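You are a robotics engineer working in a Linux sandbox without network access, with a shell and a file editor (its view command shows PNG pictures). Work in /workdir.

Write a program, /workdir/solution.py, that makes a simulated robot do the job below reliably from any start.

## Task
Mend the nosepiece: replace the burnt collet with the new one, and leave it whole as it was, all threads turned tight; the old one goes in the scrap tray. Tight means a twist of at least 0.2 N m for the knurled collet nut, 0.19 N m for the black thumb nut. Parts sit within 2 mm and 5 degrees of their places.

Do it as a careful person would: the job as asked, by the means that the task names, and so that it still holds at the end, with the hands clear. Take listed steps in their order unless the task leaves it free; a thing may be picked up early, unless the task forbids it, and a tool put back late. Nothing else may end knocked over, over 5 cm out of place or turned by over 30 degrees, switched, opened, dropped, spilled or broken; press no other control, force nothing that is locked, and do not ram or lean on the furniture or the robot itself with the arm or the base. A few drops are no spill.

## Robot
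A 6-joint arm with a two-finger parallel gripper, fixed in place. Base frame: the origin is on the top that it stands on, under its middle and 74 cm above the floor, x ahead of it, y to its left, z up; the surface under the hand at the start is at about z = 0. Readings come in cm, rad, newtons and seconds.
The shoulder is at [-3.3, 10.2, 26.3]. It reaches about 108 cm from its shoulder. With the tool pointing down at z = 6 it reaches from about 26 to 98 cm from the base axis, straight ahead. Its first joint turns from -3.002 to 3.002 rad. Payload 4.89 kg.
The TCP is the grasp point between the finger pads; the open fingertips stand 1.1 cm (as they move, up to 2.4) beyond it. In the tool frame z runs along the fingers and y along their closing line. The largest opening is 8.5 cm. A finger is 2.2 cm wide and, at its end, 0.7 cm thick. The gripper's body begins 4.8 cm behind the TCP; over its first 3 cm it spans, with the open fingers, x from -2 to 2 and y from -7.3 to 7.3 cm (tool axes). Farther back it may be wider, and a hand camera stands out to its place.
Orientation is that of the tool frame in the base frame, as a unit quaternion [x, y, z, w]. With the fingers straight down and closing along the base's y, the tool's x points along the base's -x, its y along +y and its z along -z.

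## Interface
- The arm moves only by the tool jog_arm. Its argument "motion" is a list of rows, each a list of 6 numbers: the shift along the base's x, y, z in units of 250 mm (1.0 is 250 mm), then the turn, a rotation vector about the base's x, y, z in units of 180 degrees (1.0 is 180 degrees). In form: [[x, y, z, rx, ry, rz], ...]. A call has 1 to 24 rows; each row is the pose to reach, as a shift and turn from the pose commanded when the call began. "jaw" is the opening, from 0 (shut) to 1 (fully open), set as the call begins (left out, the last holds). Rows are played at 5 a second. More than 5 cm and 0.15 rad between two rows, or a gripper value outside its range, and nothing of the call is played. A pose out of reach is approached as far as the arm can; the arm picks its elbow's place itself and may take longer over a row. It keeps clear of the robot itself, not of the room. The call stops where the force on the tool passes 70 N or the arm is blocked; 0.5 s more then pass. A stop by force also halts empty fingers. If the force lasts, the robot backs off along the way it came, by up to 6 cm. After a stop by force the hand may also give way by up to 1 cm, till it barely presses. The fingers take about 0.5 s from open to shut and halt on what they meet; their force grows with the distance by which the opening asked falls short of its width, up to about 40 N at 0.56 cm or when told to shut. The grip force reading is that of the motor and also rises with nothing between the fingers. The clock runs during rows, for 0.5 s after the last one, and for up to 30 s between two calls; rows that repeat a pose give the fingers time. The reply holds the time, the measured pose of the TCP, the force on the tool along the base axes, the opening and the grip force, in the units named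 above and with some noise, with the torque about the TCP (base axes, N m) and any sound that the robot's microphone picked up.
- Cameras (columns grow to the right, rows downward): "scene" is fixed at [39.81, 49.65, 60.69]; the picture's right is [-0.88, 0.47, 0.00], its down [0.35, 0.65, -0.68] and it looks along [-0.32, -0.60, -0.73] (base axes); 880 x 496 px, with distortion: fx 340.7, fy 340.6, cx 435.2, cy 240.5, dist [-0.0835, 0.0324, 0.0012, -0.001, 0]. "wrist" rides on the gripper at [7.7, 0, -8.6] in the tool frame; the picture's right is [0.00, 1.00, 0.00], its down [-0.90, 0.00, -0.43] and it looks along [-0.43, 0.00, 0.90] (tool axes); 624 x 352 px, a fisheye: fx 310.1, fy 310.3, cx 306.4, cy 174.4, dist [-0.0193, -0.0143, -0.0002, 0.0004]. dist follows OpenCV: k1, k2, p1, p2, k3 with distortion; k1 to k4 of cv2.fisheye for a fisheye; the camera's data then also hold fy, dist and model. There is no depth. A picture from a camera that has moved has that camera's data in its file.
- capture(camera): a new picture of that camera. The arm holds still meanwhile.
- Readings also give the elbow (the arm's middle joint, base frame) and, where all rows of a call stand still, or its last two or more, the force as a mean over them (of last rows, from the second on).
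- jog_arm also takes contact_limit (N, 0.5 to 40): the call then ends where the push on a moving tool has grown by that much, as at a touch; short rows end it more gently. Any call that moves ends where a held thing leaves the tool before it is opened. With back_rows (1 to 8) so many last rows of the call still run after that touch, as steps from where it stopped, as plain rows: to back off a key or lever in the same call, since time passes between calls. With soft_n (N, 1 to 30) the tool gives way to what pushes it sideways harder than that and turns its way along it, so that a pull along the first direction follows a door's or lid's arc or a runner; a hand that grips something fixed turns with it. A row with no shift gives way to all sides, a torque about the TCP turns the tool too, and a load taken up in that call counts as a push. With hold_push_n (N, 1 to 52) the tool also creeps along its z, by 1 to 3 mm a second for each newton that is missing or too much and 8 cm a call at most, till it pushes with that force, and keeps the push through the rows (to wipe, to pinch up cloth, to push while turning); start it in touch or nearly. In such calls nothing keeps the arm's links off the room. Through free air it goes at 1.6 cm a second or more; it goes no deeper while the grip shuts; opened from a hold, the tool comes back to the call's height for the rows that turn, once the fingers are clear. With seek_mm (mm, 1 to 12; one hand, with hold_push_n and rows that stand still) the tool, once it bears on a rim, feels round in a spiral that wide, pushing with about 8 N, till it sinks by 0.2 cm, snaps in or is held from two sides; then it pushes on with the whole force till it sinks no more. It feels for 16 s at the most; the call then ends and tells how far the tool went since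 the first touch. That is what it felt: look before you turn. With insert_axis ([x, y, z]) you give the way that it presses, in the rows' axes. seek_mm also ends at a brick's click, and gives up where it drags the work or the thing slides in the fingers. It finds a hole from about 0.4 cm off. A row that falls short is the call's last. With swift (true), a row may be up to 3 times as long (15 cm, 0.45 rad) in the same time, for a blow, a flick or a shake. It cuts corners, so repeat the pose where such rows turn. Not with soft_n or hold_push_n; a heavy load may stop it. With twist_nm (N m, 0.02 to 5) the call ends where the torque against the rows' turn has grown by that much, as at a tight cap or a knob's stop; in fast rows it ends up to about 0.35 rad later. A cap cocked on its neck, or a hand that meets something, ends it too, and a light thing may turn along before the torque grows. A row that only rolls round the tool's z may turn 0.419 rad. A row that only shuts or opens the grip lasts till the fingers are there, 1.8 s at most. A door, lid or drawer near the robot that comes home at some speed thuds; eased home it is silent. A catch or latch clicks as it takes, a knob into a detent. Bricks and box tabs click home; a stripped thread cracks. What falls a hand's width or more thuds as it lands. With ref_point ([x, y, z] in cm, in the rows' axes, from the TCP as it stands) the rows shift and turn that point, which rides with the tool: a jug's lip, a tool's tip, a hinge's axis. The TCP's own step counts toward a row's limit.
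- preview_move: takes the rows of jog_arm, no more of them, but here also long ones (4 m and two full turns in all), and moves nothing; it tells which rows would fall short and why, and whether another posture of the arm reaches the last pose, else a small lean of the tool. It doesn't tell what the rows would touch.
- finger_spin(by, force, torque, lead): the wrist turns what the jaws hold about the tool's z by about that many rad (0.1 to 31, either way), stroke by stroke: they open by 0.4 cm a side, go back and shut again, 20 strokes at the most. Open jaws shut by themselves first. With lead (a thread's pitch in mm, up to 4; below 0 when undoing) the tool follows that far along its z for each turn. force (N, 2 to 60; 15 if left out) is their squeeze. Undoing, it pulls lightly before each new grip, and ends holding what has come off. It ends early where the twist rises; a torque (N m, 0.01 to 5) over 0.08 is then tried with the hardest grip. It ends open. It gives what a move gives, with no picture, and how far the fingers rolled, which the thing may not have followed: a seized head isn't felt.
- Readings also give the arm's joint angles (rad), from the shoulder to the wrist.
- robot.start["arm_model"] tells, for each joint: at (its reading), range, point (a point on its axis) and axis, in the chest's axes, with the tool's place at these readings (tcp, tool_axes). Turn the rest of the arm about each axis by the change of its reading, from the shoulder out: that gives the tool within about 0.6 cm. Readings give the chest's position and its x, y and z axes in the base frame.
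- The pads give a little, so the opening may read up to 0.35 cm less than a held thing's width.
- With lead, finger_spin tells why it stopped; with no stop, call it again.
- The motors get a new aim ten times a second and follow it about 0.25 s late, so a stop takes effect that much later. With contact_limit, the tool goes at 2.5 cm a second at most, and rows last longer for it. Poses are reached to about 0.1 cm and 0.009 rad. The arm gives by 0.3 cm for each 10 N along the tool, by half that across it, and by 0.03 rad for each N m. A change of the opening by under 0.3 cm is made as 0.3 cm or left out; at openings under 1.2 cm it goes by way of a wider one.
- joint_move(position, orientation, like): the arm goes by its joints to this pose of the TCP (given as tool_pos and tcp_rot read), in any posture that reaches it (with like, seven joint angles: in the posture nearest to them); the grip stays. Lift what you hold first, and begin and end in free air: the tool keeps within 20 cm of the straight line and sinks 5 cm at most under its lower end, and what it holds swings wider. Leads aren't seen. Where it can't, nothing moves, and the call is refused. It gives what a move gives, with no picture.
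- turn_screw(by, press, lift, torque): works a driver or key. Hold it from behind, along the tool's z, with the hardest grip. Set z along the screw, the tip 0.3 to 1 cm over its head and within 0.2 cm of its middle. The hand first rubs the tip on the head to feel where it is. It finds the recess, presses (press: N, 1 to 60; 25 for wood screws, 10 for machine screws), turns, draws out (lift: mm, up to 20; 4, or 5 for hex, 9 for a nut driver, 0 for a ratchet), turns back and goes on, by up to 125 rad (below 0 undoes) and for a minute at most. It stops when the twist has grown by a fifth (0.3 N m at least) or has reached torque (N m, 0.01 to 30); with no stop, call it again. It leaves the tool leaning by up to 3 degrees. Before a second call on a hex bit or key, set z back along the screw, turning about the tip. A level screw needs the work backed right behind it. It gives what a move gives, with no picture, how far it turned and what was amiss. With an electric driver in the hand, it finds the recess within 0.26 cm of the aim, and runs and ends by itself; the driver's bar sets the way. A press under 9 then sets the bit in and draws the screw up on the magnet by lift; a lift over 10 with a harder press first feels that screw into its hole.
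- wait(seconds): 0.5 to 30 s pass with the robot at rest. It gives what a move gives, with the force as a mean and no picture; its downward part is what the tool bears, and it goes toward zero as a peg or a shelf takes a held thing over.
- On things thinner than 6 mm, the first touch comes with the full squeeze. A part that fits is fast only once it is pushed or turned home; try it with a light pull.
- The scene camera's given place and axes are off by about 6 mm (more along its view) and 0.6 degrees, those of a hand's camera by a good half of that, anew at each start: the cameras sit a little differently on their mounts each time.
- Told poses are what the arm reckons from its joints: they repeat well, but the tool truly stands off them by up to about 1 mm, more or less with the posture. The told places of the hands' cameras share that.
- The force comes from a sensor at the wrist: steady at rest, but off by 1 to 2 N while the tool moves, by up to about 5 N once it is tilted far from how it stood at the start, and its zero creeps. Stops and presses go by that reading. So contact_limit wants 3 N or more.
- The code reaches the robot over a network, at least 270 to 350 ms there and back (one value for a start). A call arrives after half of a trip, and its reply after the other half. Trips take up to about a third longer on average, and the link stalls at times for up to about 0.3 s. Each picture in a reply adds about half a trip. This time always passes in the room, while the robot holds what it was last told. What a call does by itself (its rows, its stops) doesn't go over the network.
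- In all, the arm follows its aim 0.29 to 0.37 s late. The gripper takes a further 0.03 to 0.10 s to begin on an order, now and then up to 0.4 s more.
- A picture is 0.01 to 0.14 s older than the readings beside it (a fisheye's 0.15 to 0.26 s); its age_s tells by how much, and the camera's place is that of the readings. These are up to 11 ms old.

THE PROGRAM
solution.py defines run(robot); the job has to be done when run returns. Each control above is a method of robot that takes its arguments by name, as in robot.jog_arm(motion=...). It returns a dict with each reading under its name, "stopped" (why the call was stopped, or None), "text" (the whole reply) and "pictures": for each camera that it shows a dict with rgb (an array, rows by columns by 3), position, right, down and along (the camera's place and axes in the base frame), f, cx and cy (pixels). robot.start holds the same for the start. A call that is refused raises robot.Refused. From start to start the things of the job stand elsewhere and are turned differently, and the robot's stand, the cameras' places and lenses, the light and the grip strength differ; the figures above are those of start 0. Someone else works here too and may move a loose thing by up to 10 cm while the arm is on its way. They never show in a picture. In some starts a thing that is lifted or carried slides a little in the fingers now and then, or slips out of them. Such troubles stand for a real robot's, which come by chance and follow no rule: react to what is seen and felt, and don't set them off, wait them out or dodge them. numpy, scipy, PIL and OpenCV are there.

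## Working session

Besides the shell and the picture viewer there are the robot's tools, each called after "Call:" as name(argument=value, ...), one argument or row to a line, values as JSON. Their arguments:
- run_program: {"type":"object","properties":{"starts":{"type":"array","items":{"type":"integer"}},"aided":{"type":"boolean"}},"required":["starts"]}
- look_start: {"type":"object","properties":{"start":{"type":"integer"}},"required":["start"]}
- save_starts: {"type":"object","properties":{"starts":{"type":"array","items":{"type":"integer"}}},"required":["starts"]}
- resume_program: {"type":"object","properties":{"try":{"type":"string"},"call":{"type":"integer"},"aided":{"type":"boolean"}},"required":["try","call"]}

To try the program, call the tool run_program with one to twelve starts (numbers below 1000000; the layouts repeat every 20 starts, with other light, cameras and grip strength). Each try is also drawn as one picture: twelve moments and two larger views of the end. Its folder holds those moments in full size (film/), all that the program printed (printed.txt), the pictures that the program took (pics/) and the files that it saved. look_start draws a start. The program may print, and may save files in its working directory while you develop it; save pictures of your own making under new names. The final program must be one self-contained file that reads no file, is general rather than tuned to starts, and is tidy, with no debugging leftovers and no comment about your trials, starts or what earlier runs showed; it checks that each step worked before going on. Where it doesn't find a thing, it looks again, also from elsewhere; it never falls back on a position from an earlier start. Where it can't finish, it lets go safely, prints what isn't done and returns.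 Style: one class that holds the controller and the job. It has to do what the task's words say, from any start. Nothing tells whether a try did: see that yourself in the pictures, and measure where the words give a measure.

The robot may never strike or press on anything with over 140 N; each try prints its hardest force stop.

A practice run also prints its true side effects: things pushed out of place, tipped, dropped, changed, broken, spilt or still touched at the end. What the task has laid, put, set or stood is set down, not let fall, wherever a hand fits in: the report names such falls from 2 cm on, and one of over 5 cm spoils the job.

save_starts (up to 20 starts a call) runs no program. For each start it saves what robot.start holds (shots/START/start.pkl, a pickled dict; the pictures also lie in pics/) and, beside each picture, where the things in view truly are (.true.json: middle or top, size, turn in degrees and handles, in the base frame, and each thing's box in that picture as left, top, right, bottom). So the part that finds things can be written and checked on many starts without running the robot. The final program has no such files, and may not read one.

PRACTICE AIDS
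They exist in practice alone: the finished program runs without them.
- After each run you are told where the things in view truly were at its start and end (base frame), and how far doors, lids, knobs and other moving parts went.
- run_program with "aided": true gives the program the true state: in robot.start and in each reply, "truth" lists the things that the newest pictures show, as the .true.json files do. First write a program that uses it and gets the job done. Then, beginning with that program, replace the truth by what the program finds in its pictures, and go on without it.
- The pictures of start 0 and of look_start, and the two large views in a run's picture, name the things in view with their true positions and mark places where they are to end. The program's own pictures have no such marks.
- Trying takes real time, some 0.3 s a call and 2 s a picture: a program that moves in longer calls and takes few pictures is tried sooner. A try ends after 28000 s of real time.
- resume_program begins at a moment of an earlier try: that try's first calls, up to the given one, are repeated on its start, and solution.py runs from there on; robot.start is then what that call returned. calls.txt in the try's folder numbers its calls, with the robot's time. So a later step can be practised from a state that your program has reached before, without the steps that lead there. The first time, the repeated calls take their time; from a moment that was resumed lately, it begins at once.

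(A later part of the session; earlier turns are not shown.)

View /workdir/runs/030_start117/film.png

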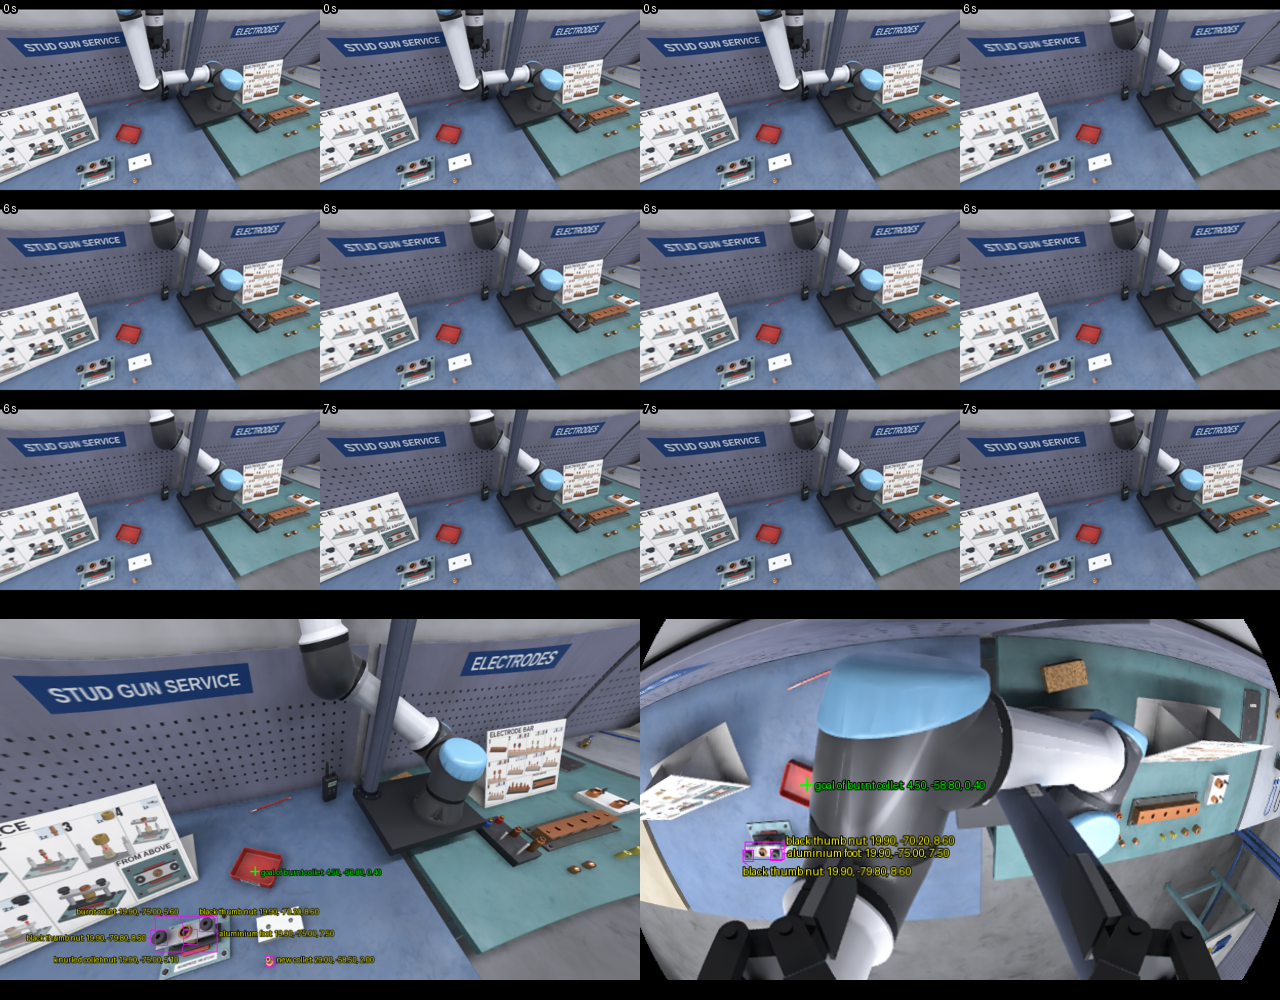

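Call:
run_program(
  starts=[1024,1025,1026,1027,1028,1029,1030,1031,1032,1033,1034,1035],
)

```text
start 1024: the program ran to its end; ended at 1240 s after 604 calls; force stops 0; side effects: none; picture: runs/052_start1024/film.png
truly, at the start (base frame, cm): new collet middle [57.5, 4.4, 2.0], turned 78.0 degrees; aluminium foot middle [75.0, -5.0, 7.6], turned -180.0 degrees; knurled collet nut middle [75.0, -5.0, 5.1], turned -180.0 degrees; black thumb nut middle [79.8, -5.0, 8.6], turned -180.0 degrees; black thumb nut middle [70.2, -5.0, 8.6], turned -180.0 degrees; gun scrap top [62.3, -17.9, 0.4], turned 146.0 degrees
truly, at the end (base frame, cm): aluminium foot middle [74.9, -4.9, 7.5], turned 180.0 degrees; knurled collet nut middle [75.0, -5.0, 5.1], turned 1.0 degrees; black thumb nut middle [79.8, -5.0, 8.6], turned 177.0 degrees; black thumb nut middle [70.2, -5.0, 8.6], turned 173.0 degrees; burnt collet middle [62.5, -17.9, 2.4], turned 150.0 degrees; gun scrap top [62.4, -17.9, 0.4], turned 146.0 degrees; scrap tray middle [62.4, -17.9, 1.5], turned 146.0 degrees; white collet holder middle [55.0, -3.0, 1.1], turned -180.0 degrees; pencil middle [51.0, -47.0, 0.4], turned -168.0 degrees; leaflet middle [97.1, -24.1, 13.3], turned -172.0 degrees
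Done: take the left thumb nut off.
Done: take the right thumb nut off.
Done: take the foot off.
Done: take the collet nut off.
Done: put the burnt collet in the scrap tray.
Done: put the new collet in.
Done: screw the collet nut on.
Done: put the foot on.
Done: screw the left thumb nut on.
Done: screw the right thumb nut on.
Done: see that the burnt collet is still in the tray.

start 1025: the program ran to its end; ended at 1368 s after 654 calls; force stops 0; side effects: none; picture: runs/052_start1025/film.png
truly, at the start (base frame, cm): new collet middle [57.5, 8.7, 2.0], turned 68.0 degrees; aluminium foot middle [75.0, -5.0, 7.6], turned -180.0 degrees; knurled collet nut middle [75.0, -5.0, 5.1], turned -180.0 degrees; black thumb nut middle [79.8, -5.0, 8.6], turned -180.0 degrees; black thumb nut middle [70.2, -5.0, 8.6], turned -180.0 degrees; gun scrap top [50.7, -19.9, 0.4], turned -170.0 degrees; white collet holder middle [55.0, -3.0, 1.1], turned 180.0 degrees
truly, at the end (base frame, cm): aluminium foot middle [75.0, -5.0, 7.5], turned 179.0 degrees; knurled collet nut middle [75.0, -5.0, 5.1], turned 2.0 degrees; black thumb nut middle [79.8, -5.0, 8.6], turned 175.0 degrees; black thumb nut middle [70.2, -5.0, 8.6], turned 177.0 degrees; burnt collet middle [50.8, -19.6, 2.4], turned 135.0 degrees; gun scrap top [50.7, -19.9, 0.4], turned -170.0 degrees; scrap tray middle [50.7, -19.9, 1.5], turned -170.0 degrees; white collet holder middle [55.0, -3.0, 1.1], turned 180.0 degrees; pencil middle [51.0, -47.0, 0.4], turned -168.0 degrees; two-way radio middle [28.0, -44.0, 9.3], turned -168.0 degrees
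Done: take the left thumb nut off.
Done: take the right thumb nut off.
Done: take the foot off.
Done: take the collet nut off.
Done: put the burnt collet in the scrap tray.
Done: put the new collet in.
Done: screw the collet nut on.
Trying again: the foot slipped out of the fingers.
Done: put the foot on.
Done: screw the left thumb nut on.
Done: screw the right thumb nut on.
Done: see that the burnt collet is still in the tray.

start 1026: the program ran to its end; ended at 1352 s after 633 calls; force stops 0; side effects: none; picture: runs/052_start1026/film.png
truly, at the start (base frame, cm): new collet middle [58.8, 15.1, 0.8], turned 167.0 degrees; aluminium foot middle [75.0, 0.0, 7.6], turned -180.0 degrees; knurled collet nut middle [75.0, 0.0, 5.1], turned -180.0 degrees; black thumb nut middle [79.8, 0.0, 8.6], turned -180.0 degrees; black thumb nut middle [70.2, 0.0, 8.6], turned -180.0 degrees; gun scrap top [53.8, -5.7, 0.4], turned 176.0 degrees; scrap tray middle [53.8, -5.7, 1.5], turned 176.0 degrees; white collet holder middle [58.0, 7.0, 1.1], turned 165.0 degrees
truly, at the end (base frame, cm): aluminium foot middle [75.0, 0.1, 7.5], turned 179.0 degrees; knurled collet nut middle [75.0, 0.0, 5.1], turned -5.0 degrees; black thumb nut middle [79.8, 0.0, 8.6], turned 170.0 degrees; black thumb nut middle [70.2, 0.0, 8.6], turned -142.0 degrees; burnt collet middle [54.0, -5.8, 2.4], turned 150.0 degrees; gun scrap top [53.8, -5.7, 0.4], turned 176.0 degrees; scrap tray middle [53.8, -5.7, 1.5], turned 176.0 degrees; white collet holder middle [58.0, 7.0, 1.1], turned 165.0 degrees; pencil middle [51.0, -42.0, 0.4], turned -168.0 degrees; two-way radio middle [28.0, -39.0, 9.3], turned -168.0 degrees
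Done: take the left thumb nut off.
Done: take the right thumb nut off.
Done: take the foot off.
Done: take the collet nut off.
Done: put the burnt collet in the scrap tray.
Done: put the new collet in.
Done: screw the collet nut on.
Done: put the foot on.
Done: screw the left thumb nut on.
Done: screw the right thumb nut on.
Done: see that the burnt collet is still in the tray.

start 1027: the program ran to its end; ended at 1388 s after 637 calls; force stops 0; side effects: none; picture: runs/052_start1027/film.png
truly, at the start (base frame, cm): new collet middle [80.5, 23.0, 2.0], turned 122.0 degrees; aluminium foot middle [75.0, 10.0, 7.6], turned -180.0 degrees; knurled collet nut middle [75.0, 10.0, 5.1], turned -180.0 degrees; black thumb nut middle [79.8, 10.0, 8.6], turned -180.0 degrees; black thumb nut middle [70.2, 10.0, 8.6], turned -180.0 degrees; gun scrap top [55.0, 0.3, 0.4], turned -1.0 degrees; scrap tray middle [55.0, 0.3, 1.5], turned -1.0 degrees; white collet holder middle [55.0, 12.0, 1.1], turned 180.0 degrees
truly, at the end (base frame, cm): aluminium foot middle [75.0, 10.1, 7.5], turned 180.0 degrees; knurled collet nut middle [75.0, 10.0, 5.1], turned 3.0 degrees; black thumb nut middle [79.8, 10.0, 8.6], turned 168.0 degrees; black thumb nut middle [70.2, 10.0, 8.6], turned 171.0 degrees; burnt collet middle [55.1, 0.2, 2.4], turned 166.0 degrees; gun scrap top [55.0, 0.3, 0.4], turned -1.0 degrees; scrap tray middle [55.0, 0.3, 1.5], turned -1.0 degrees; white collet holder middle [55.0, 12.0, 1.1], turned 180.0 degrees; pencil middle [51.0, -32.0, 0.4], turned -168.0 degrees; two-way radio middle [28.0, -29.0, 9.3], turned -168.0 degrees
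Done: take the left thumb nut off.
Done: take the right thumb nut off.
Done: take the foot off.
Done: take the collet nut off.
Done: put the burnt collet in the scrap tray.
Done: put the new collet in.
Done: screw the collet nut on.
Done: put the foot on.
Done: screw the left thumb nut on.
Done: screw the right thumb nut on.
Done: see that the burnt collet is still in the tray.

start 1028: the program ran to its end; ended at 1319 s after 623 calls; force stops 0; side effects: none; picture: runs/052_start1028/film.png
truly, at the start (base frame, cm): new collet middle [89.3, -15.4, 2.0], turned -151.0 degrees; aluminium foot middle [75.0, -10.0, 7.6], turned -180.0 degrees; knurled collet nut middle [75.0, -10.0, 5.1], turned -180.0 degrees; black thumb nut middle [79.8, -10.0, 8.6], turned -180.0 degrees; black thumb nut middle [70.2, -10.0, 8.6], turned -180.0 degrees; gun scrap top [54.9, -23.6, 0.4], turned 175.0 degrees; scrap tray middle [54.9, -23.6, 1.5], turned 175.0 degrees; white collet holder middle [55.0, -8.0, 1.1], turned 180.0 degrees; pencil middle [51.0, -52.0, 0.4], turned -168.0 degrees; two-way radio middle [28.0, -49.0, 9.3], turned -168.0 degrees; leaflet middle [85.1, -35.9, 13.3], turned -178.0 degrees
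truly, at the end (base frame, cm): aluminium foot middle [74.9, -10.0, 7.5], turned 180.0 degrees; knurled collet nut middle [75.0, -10.0, 5.1], turned -8.0 degrees; black thumb nut middle [79.8, -10.0, 8.6], turned 175.0 degrees; black thumb nut middle [70.2, -10.0, 8.6], turned 176.0 degrees; burnt collet middle [55.1, -23.7, 2.4], turned 144.0 degrees; gun scrap top [54.9, -23.6, 0.4], turned 175.0 degrees; scrap tray middle [54.9, -23.6, 1.5], turned 175.0 degrees; white collet holder middle [55.0, -8.0, 1.1], turned 180.0 degrees; leaflet middle [85.1, -35.9, 13.3], turned -178.0 degrees; pencil middle [51.0, -52.0, 0.4], turned -168.0 degrees; two-way radio middle [28.0, -49.0, 9.3], turned -168.0 degrees
Done: take the left thumb nut off.
Done: take the right thumb nut off.
Done: take the foot off.
Done: take the collet nut off.
Done: put the burnt collet in the scrap tray.
Done: put the new collet in.
Done: screw the collet nut on.
Done: put the foot on.
Done: screw the left thumb nut on.
Done: screw the right thumb nut on.
Done: see that the burnt collet is still in the tray.

start 1029: the program ran to its end; ended at 1571 s after 731 calls; force stops 0; side effects: none; picture: runs/052_start1029/film.png
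truly, at the start (base frame, cm): new collet middle [68.1, 16.1, 2.0], turned -130.0 degrees; aluminium foot middle [75.0, 0.0, 7.6], turned -180.0 degrees; knurled collet nut middle [75.0, 0.0, 5.1], turned -180.0 degrees; black thumb nut middle [79.8, 0.0, 8.6], turned -180.0 degrees; black thumb nut middle [70.2, 0.0, 8.6], turned -180.0 degrees; gun scrap top [50.0, -9.3, 0.4], turned -178.0 degrees; white collet holder middle [55.0, 2.0, 1.1], turned -180.0 degrees; scrap tray middle [50.0, -9.3, 1.5], turned -178.0 degrees
truly, at the end (base frame, cm): aluminium foot middle [75.1, 0.1, 7.5], turned 180.0 degrees; knurled collet nut middle [75.0, 0.0, 5.1], turned -128.0 degrees; black thumb nut middle [79.8, 0.0, 8.6], turned -179.0 degrees; black thumb nut middle [70.2, 0.0, 8.6], turned -179.0 degrees; burnt collet middle [50.0, -9.5, 2.4], turned 150.0 degrees; gun scrap top [50.0, -9.3, 0.4], turned -178.0 degrees; scrap tray middle [50.0, -9.3, 1.5], turned -178.0 degrees; white collet holder middle [55.0, 2.0, 1.1], turned -180.0 degrees; pencil middle [51.0, -42.0, 0.4], turned -168.0 degrees; two-way radio middle [28.0, -39.0, 9.3], turned -168.0 degrees
Done: take the left thumb nut off.
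Done: take the right thumb nut off.
Done: take the foot off.
Trying again: the collet nut slipped out of the fingers.
Done: take the collet nut off.
Done: put the burnt collet in the scrap tray.
Done: put the new collet in.
Done: screw the collet nut on.
Trying again: the foot slipped out of the fingers.
Done: put the foot on.
Done: screw the left thumb nut on.
Trying again: the right thumb nut has moved.
Done: screw the right thumb nut on.
Done: see that the burnt collet is still in the tray.

start 1030: the program ran to its end; ended at 1519 s after 701 calls; force stops 0; side effects: none; picture: runs/052_start1030/film.png
truly, at the start (base frame, cm): new collet middle [70.8, -15.1, 2.0], turned 178.0 degrees; aluminium foot middle [75.0, 0.0, 7.6], turned -180.0 degrees; knurled collet nut middle [75.0, 0.0, 5.1], turned -180.0 degrees; black thumb nut middle [79.8, 0.0, 8.6], turned -180.0 degrees; black thumb nut middle [70.2, 0.0, 8.6], turned -180.0 degrees; gun scrap top [52.4, -10.7, 0.4], turned -152.0 degrees; scrap tray middle [52.4, -10.7, 1.5], turned -152.0 degrees; white collet holder middle [55.0, 2.0, 1.1], turned -180.0 degrees; two-way radio middle [28.0, -39.0, 9.3], turned -168.0 degrees; pencil middle [51.0, -42.0, 0.4], turned -168.0 degrees
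truly, at the end (base frame, cm): aluminium foot middle [75.0, 0.1, 7.5], turned 180.0 degrees; knurled collet nut middle [75.0, 0.0, 5.1], turned 9.0 degrees; black thumb nut middle [79.8, 0.0, 8.6], turned 172.0 degrees; black thumb nut middle [70.2, 0.0, 8.6], turned 175.0 degrees; burnt collet middle [52.6, -10.7, 2.4], turned 150.0 degrees; gun scrap top [52.4, -10.7, 0.4], turned -152.0 degrees; scrap tray middle [52.4, -10.7, 1.5], turned -152.0 degrees; white collet holder middle [55.0, 2.0, 1.1], turned -180.0 degrees; pencil middle [51.0, -42.0, 0.4], turned -168.0 degrees; two-way radio middle [28.0, -39.0, 9.3], turned -168.0 degrees; leaflet middle [90.4, -30.9, 13.3], turned -178.0 degrees
Done: take the left thumb nut off.
Done: take the right thumb nut off.
Done: take the foot off.
Done: take the collet nut off.
Done: put the burnt collet in the scrap tray.
Done: put the new collet in.
Trying again: the collet nut has moved.
Done: screw the collet nut on.
Done: put the foot on.
Done: screw the left thumb nut on.
Done: screw the right thumb nut on.
Done: see that the burnt collet is still in the tray.

start 1031: the program ran to its end; ended at 1291 s after 601 calls; force stops 0; side effects: none; picture: runs/052_start1031/film.png
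truly, at the start (base frame, cm): new collet middle [71.5, -5.8, 2.0], turned 115.0 degrees; aluminium foot middle [75.0, 0.0, 7.6], turned -180.0 degrees; knurled collet nut middle [75.0, 0.0, 5.1], turned -180.0 degrees; black thumb nut middle [79.8, 0.0, 8.6], turned -180.0 degrees; black thumb nut middle [70.2, 0.0, 8.6], turned -180.0 degrees; gun scrap top [60.5, -18.2, 0.4], turned -178.0 degrees; white collet holder middle [55.0, 2.0, 1.1], turned -180.0 degrees; scrap tray middle [60.5, -18.2, 1.5], turned -178.0 degrees
truly, at the end (base frame, cm): aluminium foot middle [75.0, 0.1, 7.5], turned 180.0 degrees; knurled collet nut middle [75.0, 0.0, 5.1], turned 0.0 degrees; black thumb nut middle [79.8, 0.0, 8.6], turned 176.0 degrees; black thumb nut middle [70.2, 0.0, 8.6], turned -180.0 degrees; burnt collet middle [60.7, -18.4, 2.4], turned 150.0 degrees; gun scrap top [60.5, -18.2, 0.4], turned -178.0 degrees; scrap tray middle [60.5, -18.2, 1.5], turned -178.0 degrees; white collet holder middle [55.0, 2.0, 1.1], turned -180.0 degrees; pencil middle [51.0, -42.0, 0.4], turned -168.0 degrees; two-way radio middle [28.0, -39.0, 9.3], turned -168.0 degrees
Done: take the left thumb nut off.
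Done: take the right thumb nut off.
Done: take the foot off.
Done: take the collet nut off.
Done: put the burnt collet in the scrap tray.
Done: put the new collet in.
Done: screw the collet nut on.
Done: put the foot on.
Done: screw the left thumb nut on.
Done: screw the right thumb nut on.
Done: see that the burnt collet is still in the tray.

start 1032: the program ran to its end; ended at 781 s after 362 calls; force stops 0; side effects: gun nut on the floor; picture: runs/052_start1032/film.png
truly, at the start (base frame, cm): new collet middle [31.6, -78.2, 2.0], turned -111.0 degrees; aluminium foot middle [20.0, -75.0, 7.5], turned 90.0 degrees; knurled collet nut middle [20.0, -75.0, 5.1], turned 90.0 degrees; black thumb nut middle [20.0, -79.8, 8.6], turned 90.0 degrees; black thumb nut middle [20.0, -70.2, 8.6], turned 90.0 degrees; burnt collet middle [20.0, -75.0, 5.6], turned 90.0 degrees; gun scrap top [6.3, -58.5, 0.4], turned 83.0 degrees; scrap tray middle [6.3, -58.5, 1.5], turned 83.0 degrees; white collet holder middle [22.0, -55.0, 1.1], turned 90.0 degrees; leaflet middle [-1.4, -98.0, 13.3], turned 80.0 degrees
truly, at the end (base frame, cm): new collet middle [34.7, -81.1, 0.8], turned -133.0 degrees; aluminium foot middle [37.1, -75.0, 1.0], turned 105.0 degrees; black thumb nut middle [20.0, -86.0, 1.1], turned 55.0 degrees; black thumb nut middle [20.1, -64.0, 1.1], turned 54.0 degrees; burnt collet middle [20.0, -75.0, 5.6], turned 90.0 degrees; gun scrap top [6.3, -58.5, 0.4], turned 83.0 degrees; scrap tray middle [6.3, -58.5, 1.5], turned 83.0 degrees; white collet holder middle [22.0, -55.0, 1.1], turned 90.0 degrees; pencil middle [-22.0, -51.0, 0.4], turned 102.0 degrees
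Done: take the left thumb nut off.
Done: take the right thumb nut off.
Done: take the foot off.
Trying again: the collet nut slipped out of the fingers.
Stopped: the collet nut is nowhere to be seen. Not done: take the collet nut off; put the burnt collet in the scrap tray; put the new collet in; screw the collet nut on; put the foot on; screw the left thumb nut on; screw the right thumb nut on; see that the burnt collet is still in the tray.

start 1033: the program ran to its end; ended at 1311 s after 614 calls; force stops 0; side effects: none; picture: runs/052_start1033/film.png
truly, at the start (base frame, cm): new collet middle [65.8, -0.2, 2.0], turned 90.0 degrees; aluminium foot middle [80.0, -5.0, 7.6], turned 0.0 degrees; knurled collet nut middle [80.0, -5.0, 5.1], turned 0.0 degrees; black thumb nut middle [75.2, -5.0, 8.6], turned 0.0 degrees; black thumb nut middle [84.8, -5.0, 8.6], turned 0.0 degrees; gun scrap top [95.7, 8.8, 0.4], turned -7.0 degrees; leaflet middle [60.8, 19.1, 13.3], turned -8.0 degrees
truly, at the end (base frame, cm): new collet middle [80.0, -5.0, 5.6], turned 104.0 degrees; aluminium foot middle [80.0, -5.0, 7.5], turned -1.0 degrees; knurled collet nut middle [80.0, -5.0, 5.1], turned -177.0 degrees; black thumb nut middle [75.2, -5.0, 8.6], turned -1.0 degrees; black thumb nut middle [84.8, -5.0, 8.6], turned 1.0 degrees; burnt collet middle [95.5, 8.7, 2.4], turned 0.0 degrees; gun scrap top [95.7, 8.8, 0.4], turned -7.0 degrees; scrap tray middle [95.7, 8.8, 1.5], turned -7.0 degrees; white collet holder middle [100.0, -7.0, 1.1], turned 0.0 degrees; pencil middle [104.0, 37.0, 0.4], turned 12.0 degrees; leaflet middle [60.8, 19.1, 13.3], turned -8.0 degrees
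Done: take the left thumb nut off.
Done: take the right thumb nut off.
Done: take the foot off.
Done: take the collet nut off.
Done: put the burnt collet in the scrap tray.
Done: put the new collet in.
Done: screw the collet nut on.
Done: put the foot on.
Done: screw the left thumb nut on.
Done: screw the right thumb nut on.
Done: see that the burnt collet is still in the tray.

start 1034: the program ran to its end; ended at 1353 s after 643 calls; force stops 0; side effects: none; picture: runs/052_start1034/film.png
truly, at the start (base frame, cm): new collet middle [55.0, 16.6, 2.0], turned 110.0 degrees; aluminium foot middle [75.0, 0.0, 7.6], turned -180.0 degrees; knurled collet nut middle [75.0, 0.0, 5.1], turned -180.0 degrees; black thumb nut middle [79.8, 0.0, 8.6], turned -180.0 degrees; black thumb nut middle [70.2, 0.0, 8.6], turned -180.0 degrees; gun scrap top [53.7, -13.8, 0.4], turned -175.0 degrees; white collet holder middle [55.0, 2.0, 1.1], turned -180.0 degrees; scrap tray middle [53.7, -13.8, 1.5], turned -175.0 degrees
truly, at the end (base frame, cm): aluminium foot middle [75.1, 0.0, 7.5], turned 180.0 degrees; knurled collet nut middle [75.0, 0.0, 5.1], turned 0.0 degrees; black thumb nut middle [79.8, 0.0, 8.6], turned 169.0 degrees; black thumb nut middle [70.2, 0.0, 8.6], turned 176.0 degrees; burnt collet middle [53.8, -13.9, 2.4], turned 150.0 degrees; gun scrap top [53.7, -13.8, 0.4], turned -175.0 degrees; scrap tray middle [53.7, -13.8, 1.5], turned -175.0 degrees; white collet holder middle [55.0, 2.0, 1.1], turned -180.0 degrees; pencil middle [51.0, -42.0, 0.4], turned -168.0 degrees; two-way radio middle [28.0, -39.0, 9.3], turned -168.0 degrees
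Done: take the left thumb nut off.
Done: take the right thumb nut off.
Done: take the foot off.
Done: take the collet nut off.
Done: put the burnt collet in the scrap tray.
Done: put the new collet in.
Done: screw the collet nut on.
Done: put the foot on.
Done: screw the left thumb nut on.
Done: screw the right thumb nut on.
Done: see that the burnt collet is still in the tray.

start 1035: the program ran to its end; ended at 1342 s after 641 calls; force stops 0; side effects: none; picture: runs/052_start1035/film.png
truly, at the start (base frame, cm): new collet middle [62.9, 14.2, 2.0], turned -145.0 degrees; aluminium foot middle [75.0, 10.0, 7.6], turned -180.0 degrees; knurled collet nut middle [75.0, 10.0, 5.1], turned -180.0 degrees; black thumb nut middle [79.8, 10.0, 8.6], turned -180.0 degrees; black thumb nut middle [70.2, 10.0, 8.6], turned -180.0 degrees; gun scrap top [50.6, -1.4, 0.4], turned -151.0 degrees; two-way radio middle [28.0, -29.0, 9.3], turned -168.0 degrees; scrap tray middle [50.6, -1.4, 1.5], turned -151.0 degrees; pencil middle [51.0, -32.0, 0.4], turned -168.0 degrees
truly, at the end (base frame, cm): aluminium foot middle [75.1, 10.1, 7.5], turned 180.0 degrees; knurled collet nut middle [75.0, 10.0, 5.1], turned 0.0 degrees; black thumb nut middle [79.8, 10.0, 8.6], turned -173.0 degrees; black thumb nut middle [70.2, 10.0, 8.6], turned 143.0 degrees; burnt collet middle [50.6, -1.5, 2.4], turned 166.0 degrees; gun scrap top [50.6, -1.4, 0.4], turned -151.0 degrees; scrap tray middle [50.6, -1.4, 1.5], turned -151.0 degrees; white collet holder middle [55.0, 12.0, 1.1], turned -180.0 degrees; pencil middle [51.0, -32.0, 0.4], turned -168.0 degrees; two-way radio middle [28.0, -29.0, 9.3], turned -168.0 degrees; leaflet middle [89.6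, -10.8, 13.3], turned -161.0 degrees
Done: take the left thumb nut off.
Done: take the right thumb nut off.
Done: take the foot off.
Done: take the collet nut off.
Done: put the burnt collet in the scrap tray.
Done: put the new collet in.
Done: screw the collet nut on.
Done: put the foot on.
Trying again: the left thumb nut has moved.
Done: screw the left thumb nut on.
Done: screw the right thumb nut on.
Done: see that the burnt collet is still in the tray.
```

```bash
cd /workdir && cp solution.py dev/final_v2.py && ls runs/052_start1032/pics | grep png | tr '\n' ' ' | cut -c1-900; echo; awk '{print $1,$2,$4}' runs/052_start1032/calls.txt | sed -n 150,215p | tr '\n' ';'
```

```text
000_scene.png 000_wrist.png 004_wrist.png 007_wrist.png 009_wrist.png 012_wrist.png 014_wrist.png 018_wrist.png 020_wrist.png 026_wrist.png 028_wrist.png 031_wrist.png 033_wrist.png 106_wrist.png 107_wrist.png 177_wrist.png 178_wrist.png 198_wrist.png 199_wrist.png 251_wrist.png 253_wrist.png 255_wrist.png 259_wrist.png 262_wrist.png 264_wrist.png 268_wrist.png 270_wrist.png 272_wrist.png 277_wrist.png 279_wrist.png 281_wrist.png 285_wrist.png 288_wrist.png 290_wrist.png 294_wrist.png 296_wrist.png 298_wrist.png 303_wrist.png 305_wrist.png 307_wrist.png 311_wrist.png 314_wrist.png 316_wrist.png 320_wrist.png 322_wrist.png 324_wrist.png 328_wrist.png 331_wrist.png 333_wrist.png 337_wrist.png 339_wrist.png 341_wrist.png 345_wrist.png 348_wrist.png 350_wrist.png 354_wrist.png 356_wrist.png 358_wrist.png 362_wrist.png 365_wrist.png 367_wrist.png 371_wrist.png 373_wrist.png 375_wrist.png 379_

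150 320.1 jog_arm;151 321.5 jog_arm;152 322.8 jog_arm;153 325.3 jog_arm;154 326.7 jog_arm;155 328.1 jog_arm;156 329.5 jog_arm;157 331.5 jog_arm;158 332.9 jog_arm;159 334.2 jog_arm;160 335.6 jog_arm;161 337.0 jog_arm;162 338.3 jog_arm;163 340.5 jog_arm;164 343.4 jog_arm;165 343.8 capture;166 344.5 capture;167 347.9 jog_arm;168 349.9 jog_arm;169 351.2 jog_arm;170 352.8 jog_arm;171 354.2 jog_arm;172 355.6 jog_arm;173 358.4 jog_arm;174 359.9 jog_arm;175 361.2 jog_arm;176 362.6 jog_arm;177 363.9 jog_arm;178 365.9 jog_arm;179 367.3 jog_arm;180 368.6 jog_arm;181 369.8 jog_arm;182 372.6 jog_arm;183 374.0 jog_arm;184 376.3 jog_arm;185 380.4 jog_arm;186 382.0 jog_arm;187 383.5 jog_arm;188 384.9 jog_arm;189 389.0 jog_arm;190 390.3 jog_arm;191 391.7 jog_arm;192 395.8 jog_arm;193 397.4 jog_arm;194 398.9 jog_arm;195 400.4 jog_arm;196 404.5 jog_arm;197 405.9 jog_arm;198 407.2 jog_arm;199 411.4 jog_arm;200 412.9 jog_arm;201 414.5 jog_arm;202 416.3 jog_arm;203 420.5 jog_arm;204 421.9 jog_arm;205 423.3 jog_arm;206 427.5 jog_arm;207 429.1 jog_arm;208 431.7 jog_arm;209 434.7 jog_arm;210 436.1 jog_arm;211 437.8 jog_arm;212 440.2 jog_arm;213 440.6 capture;214 445.4 jog_arm;215 445.8 capture;
```

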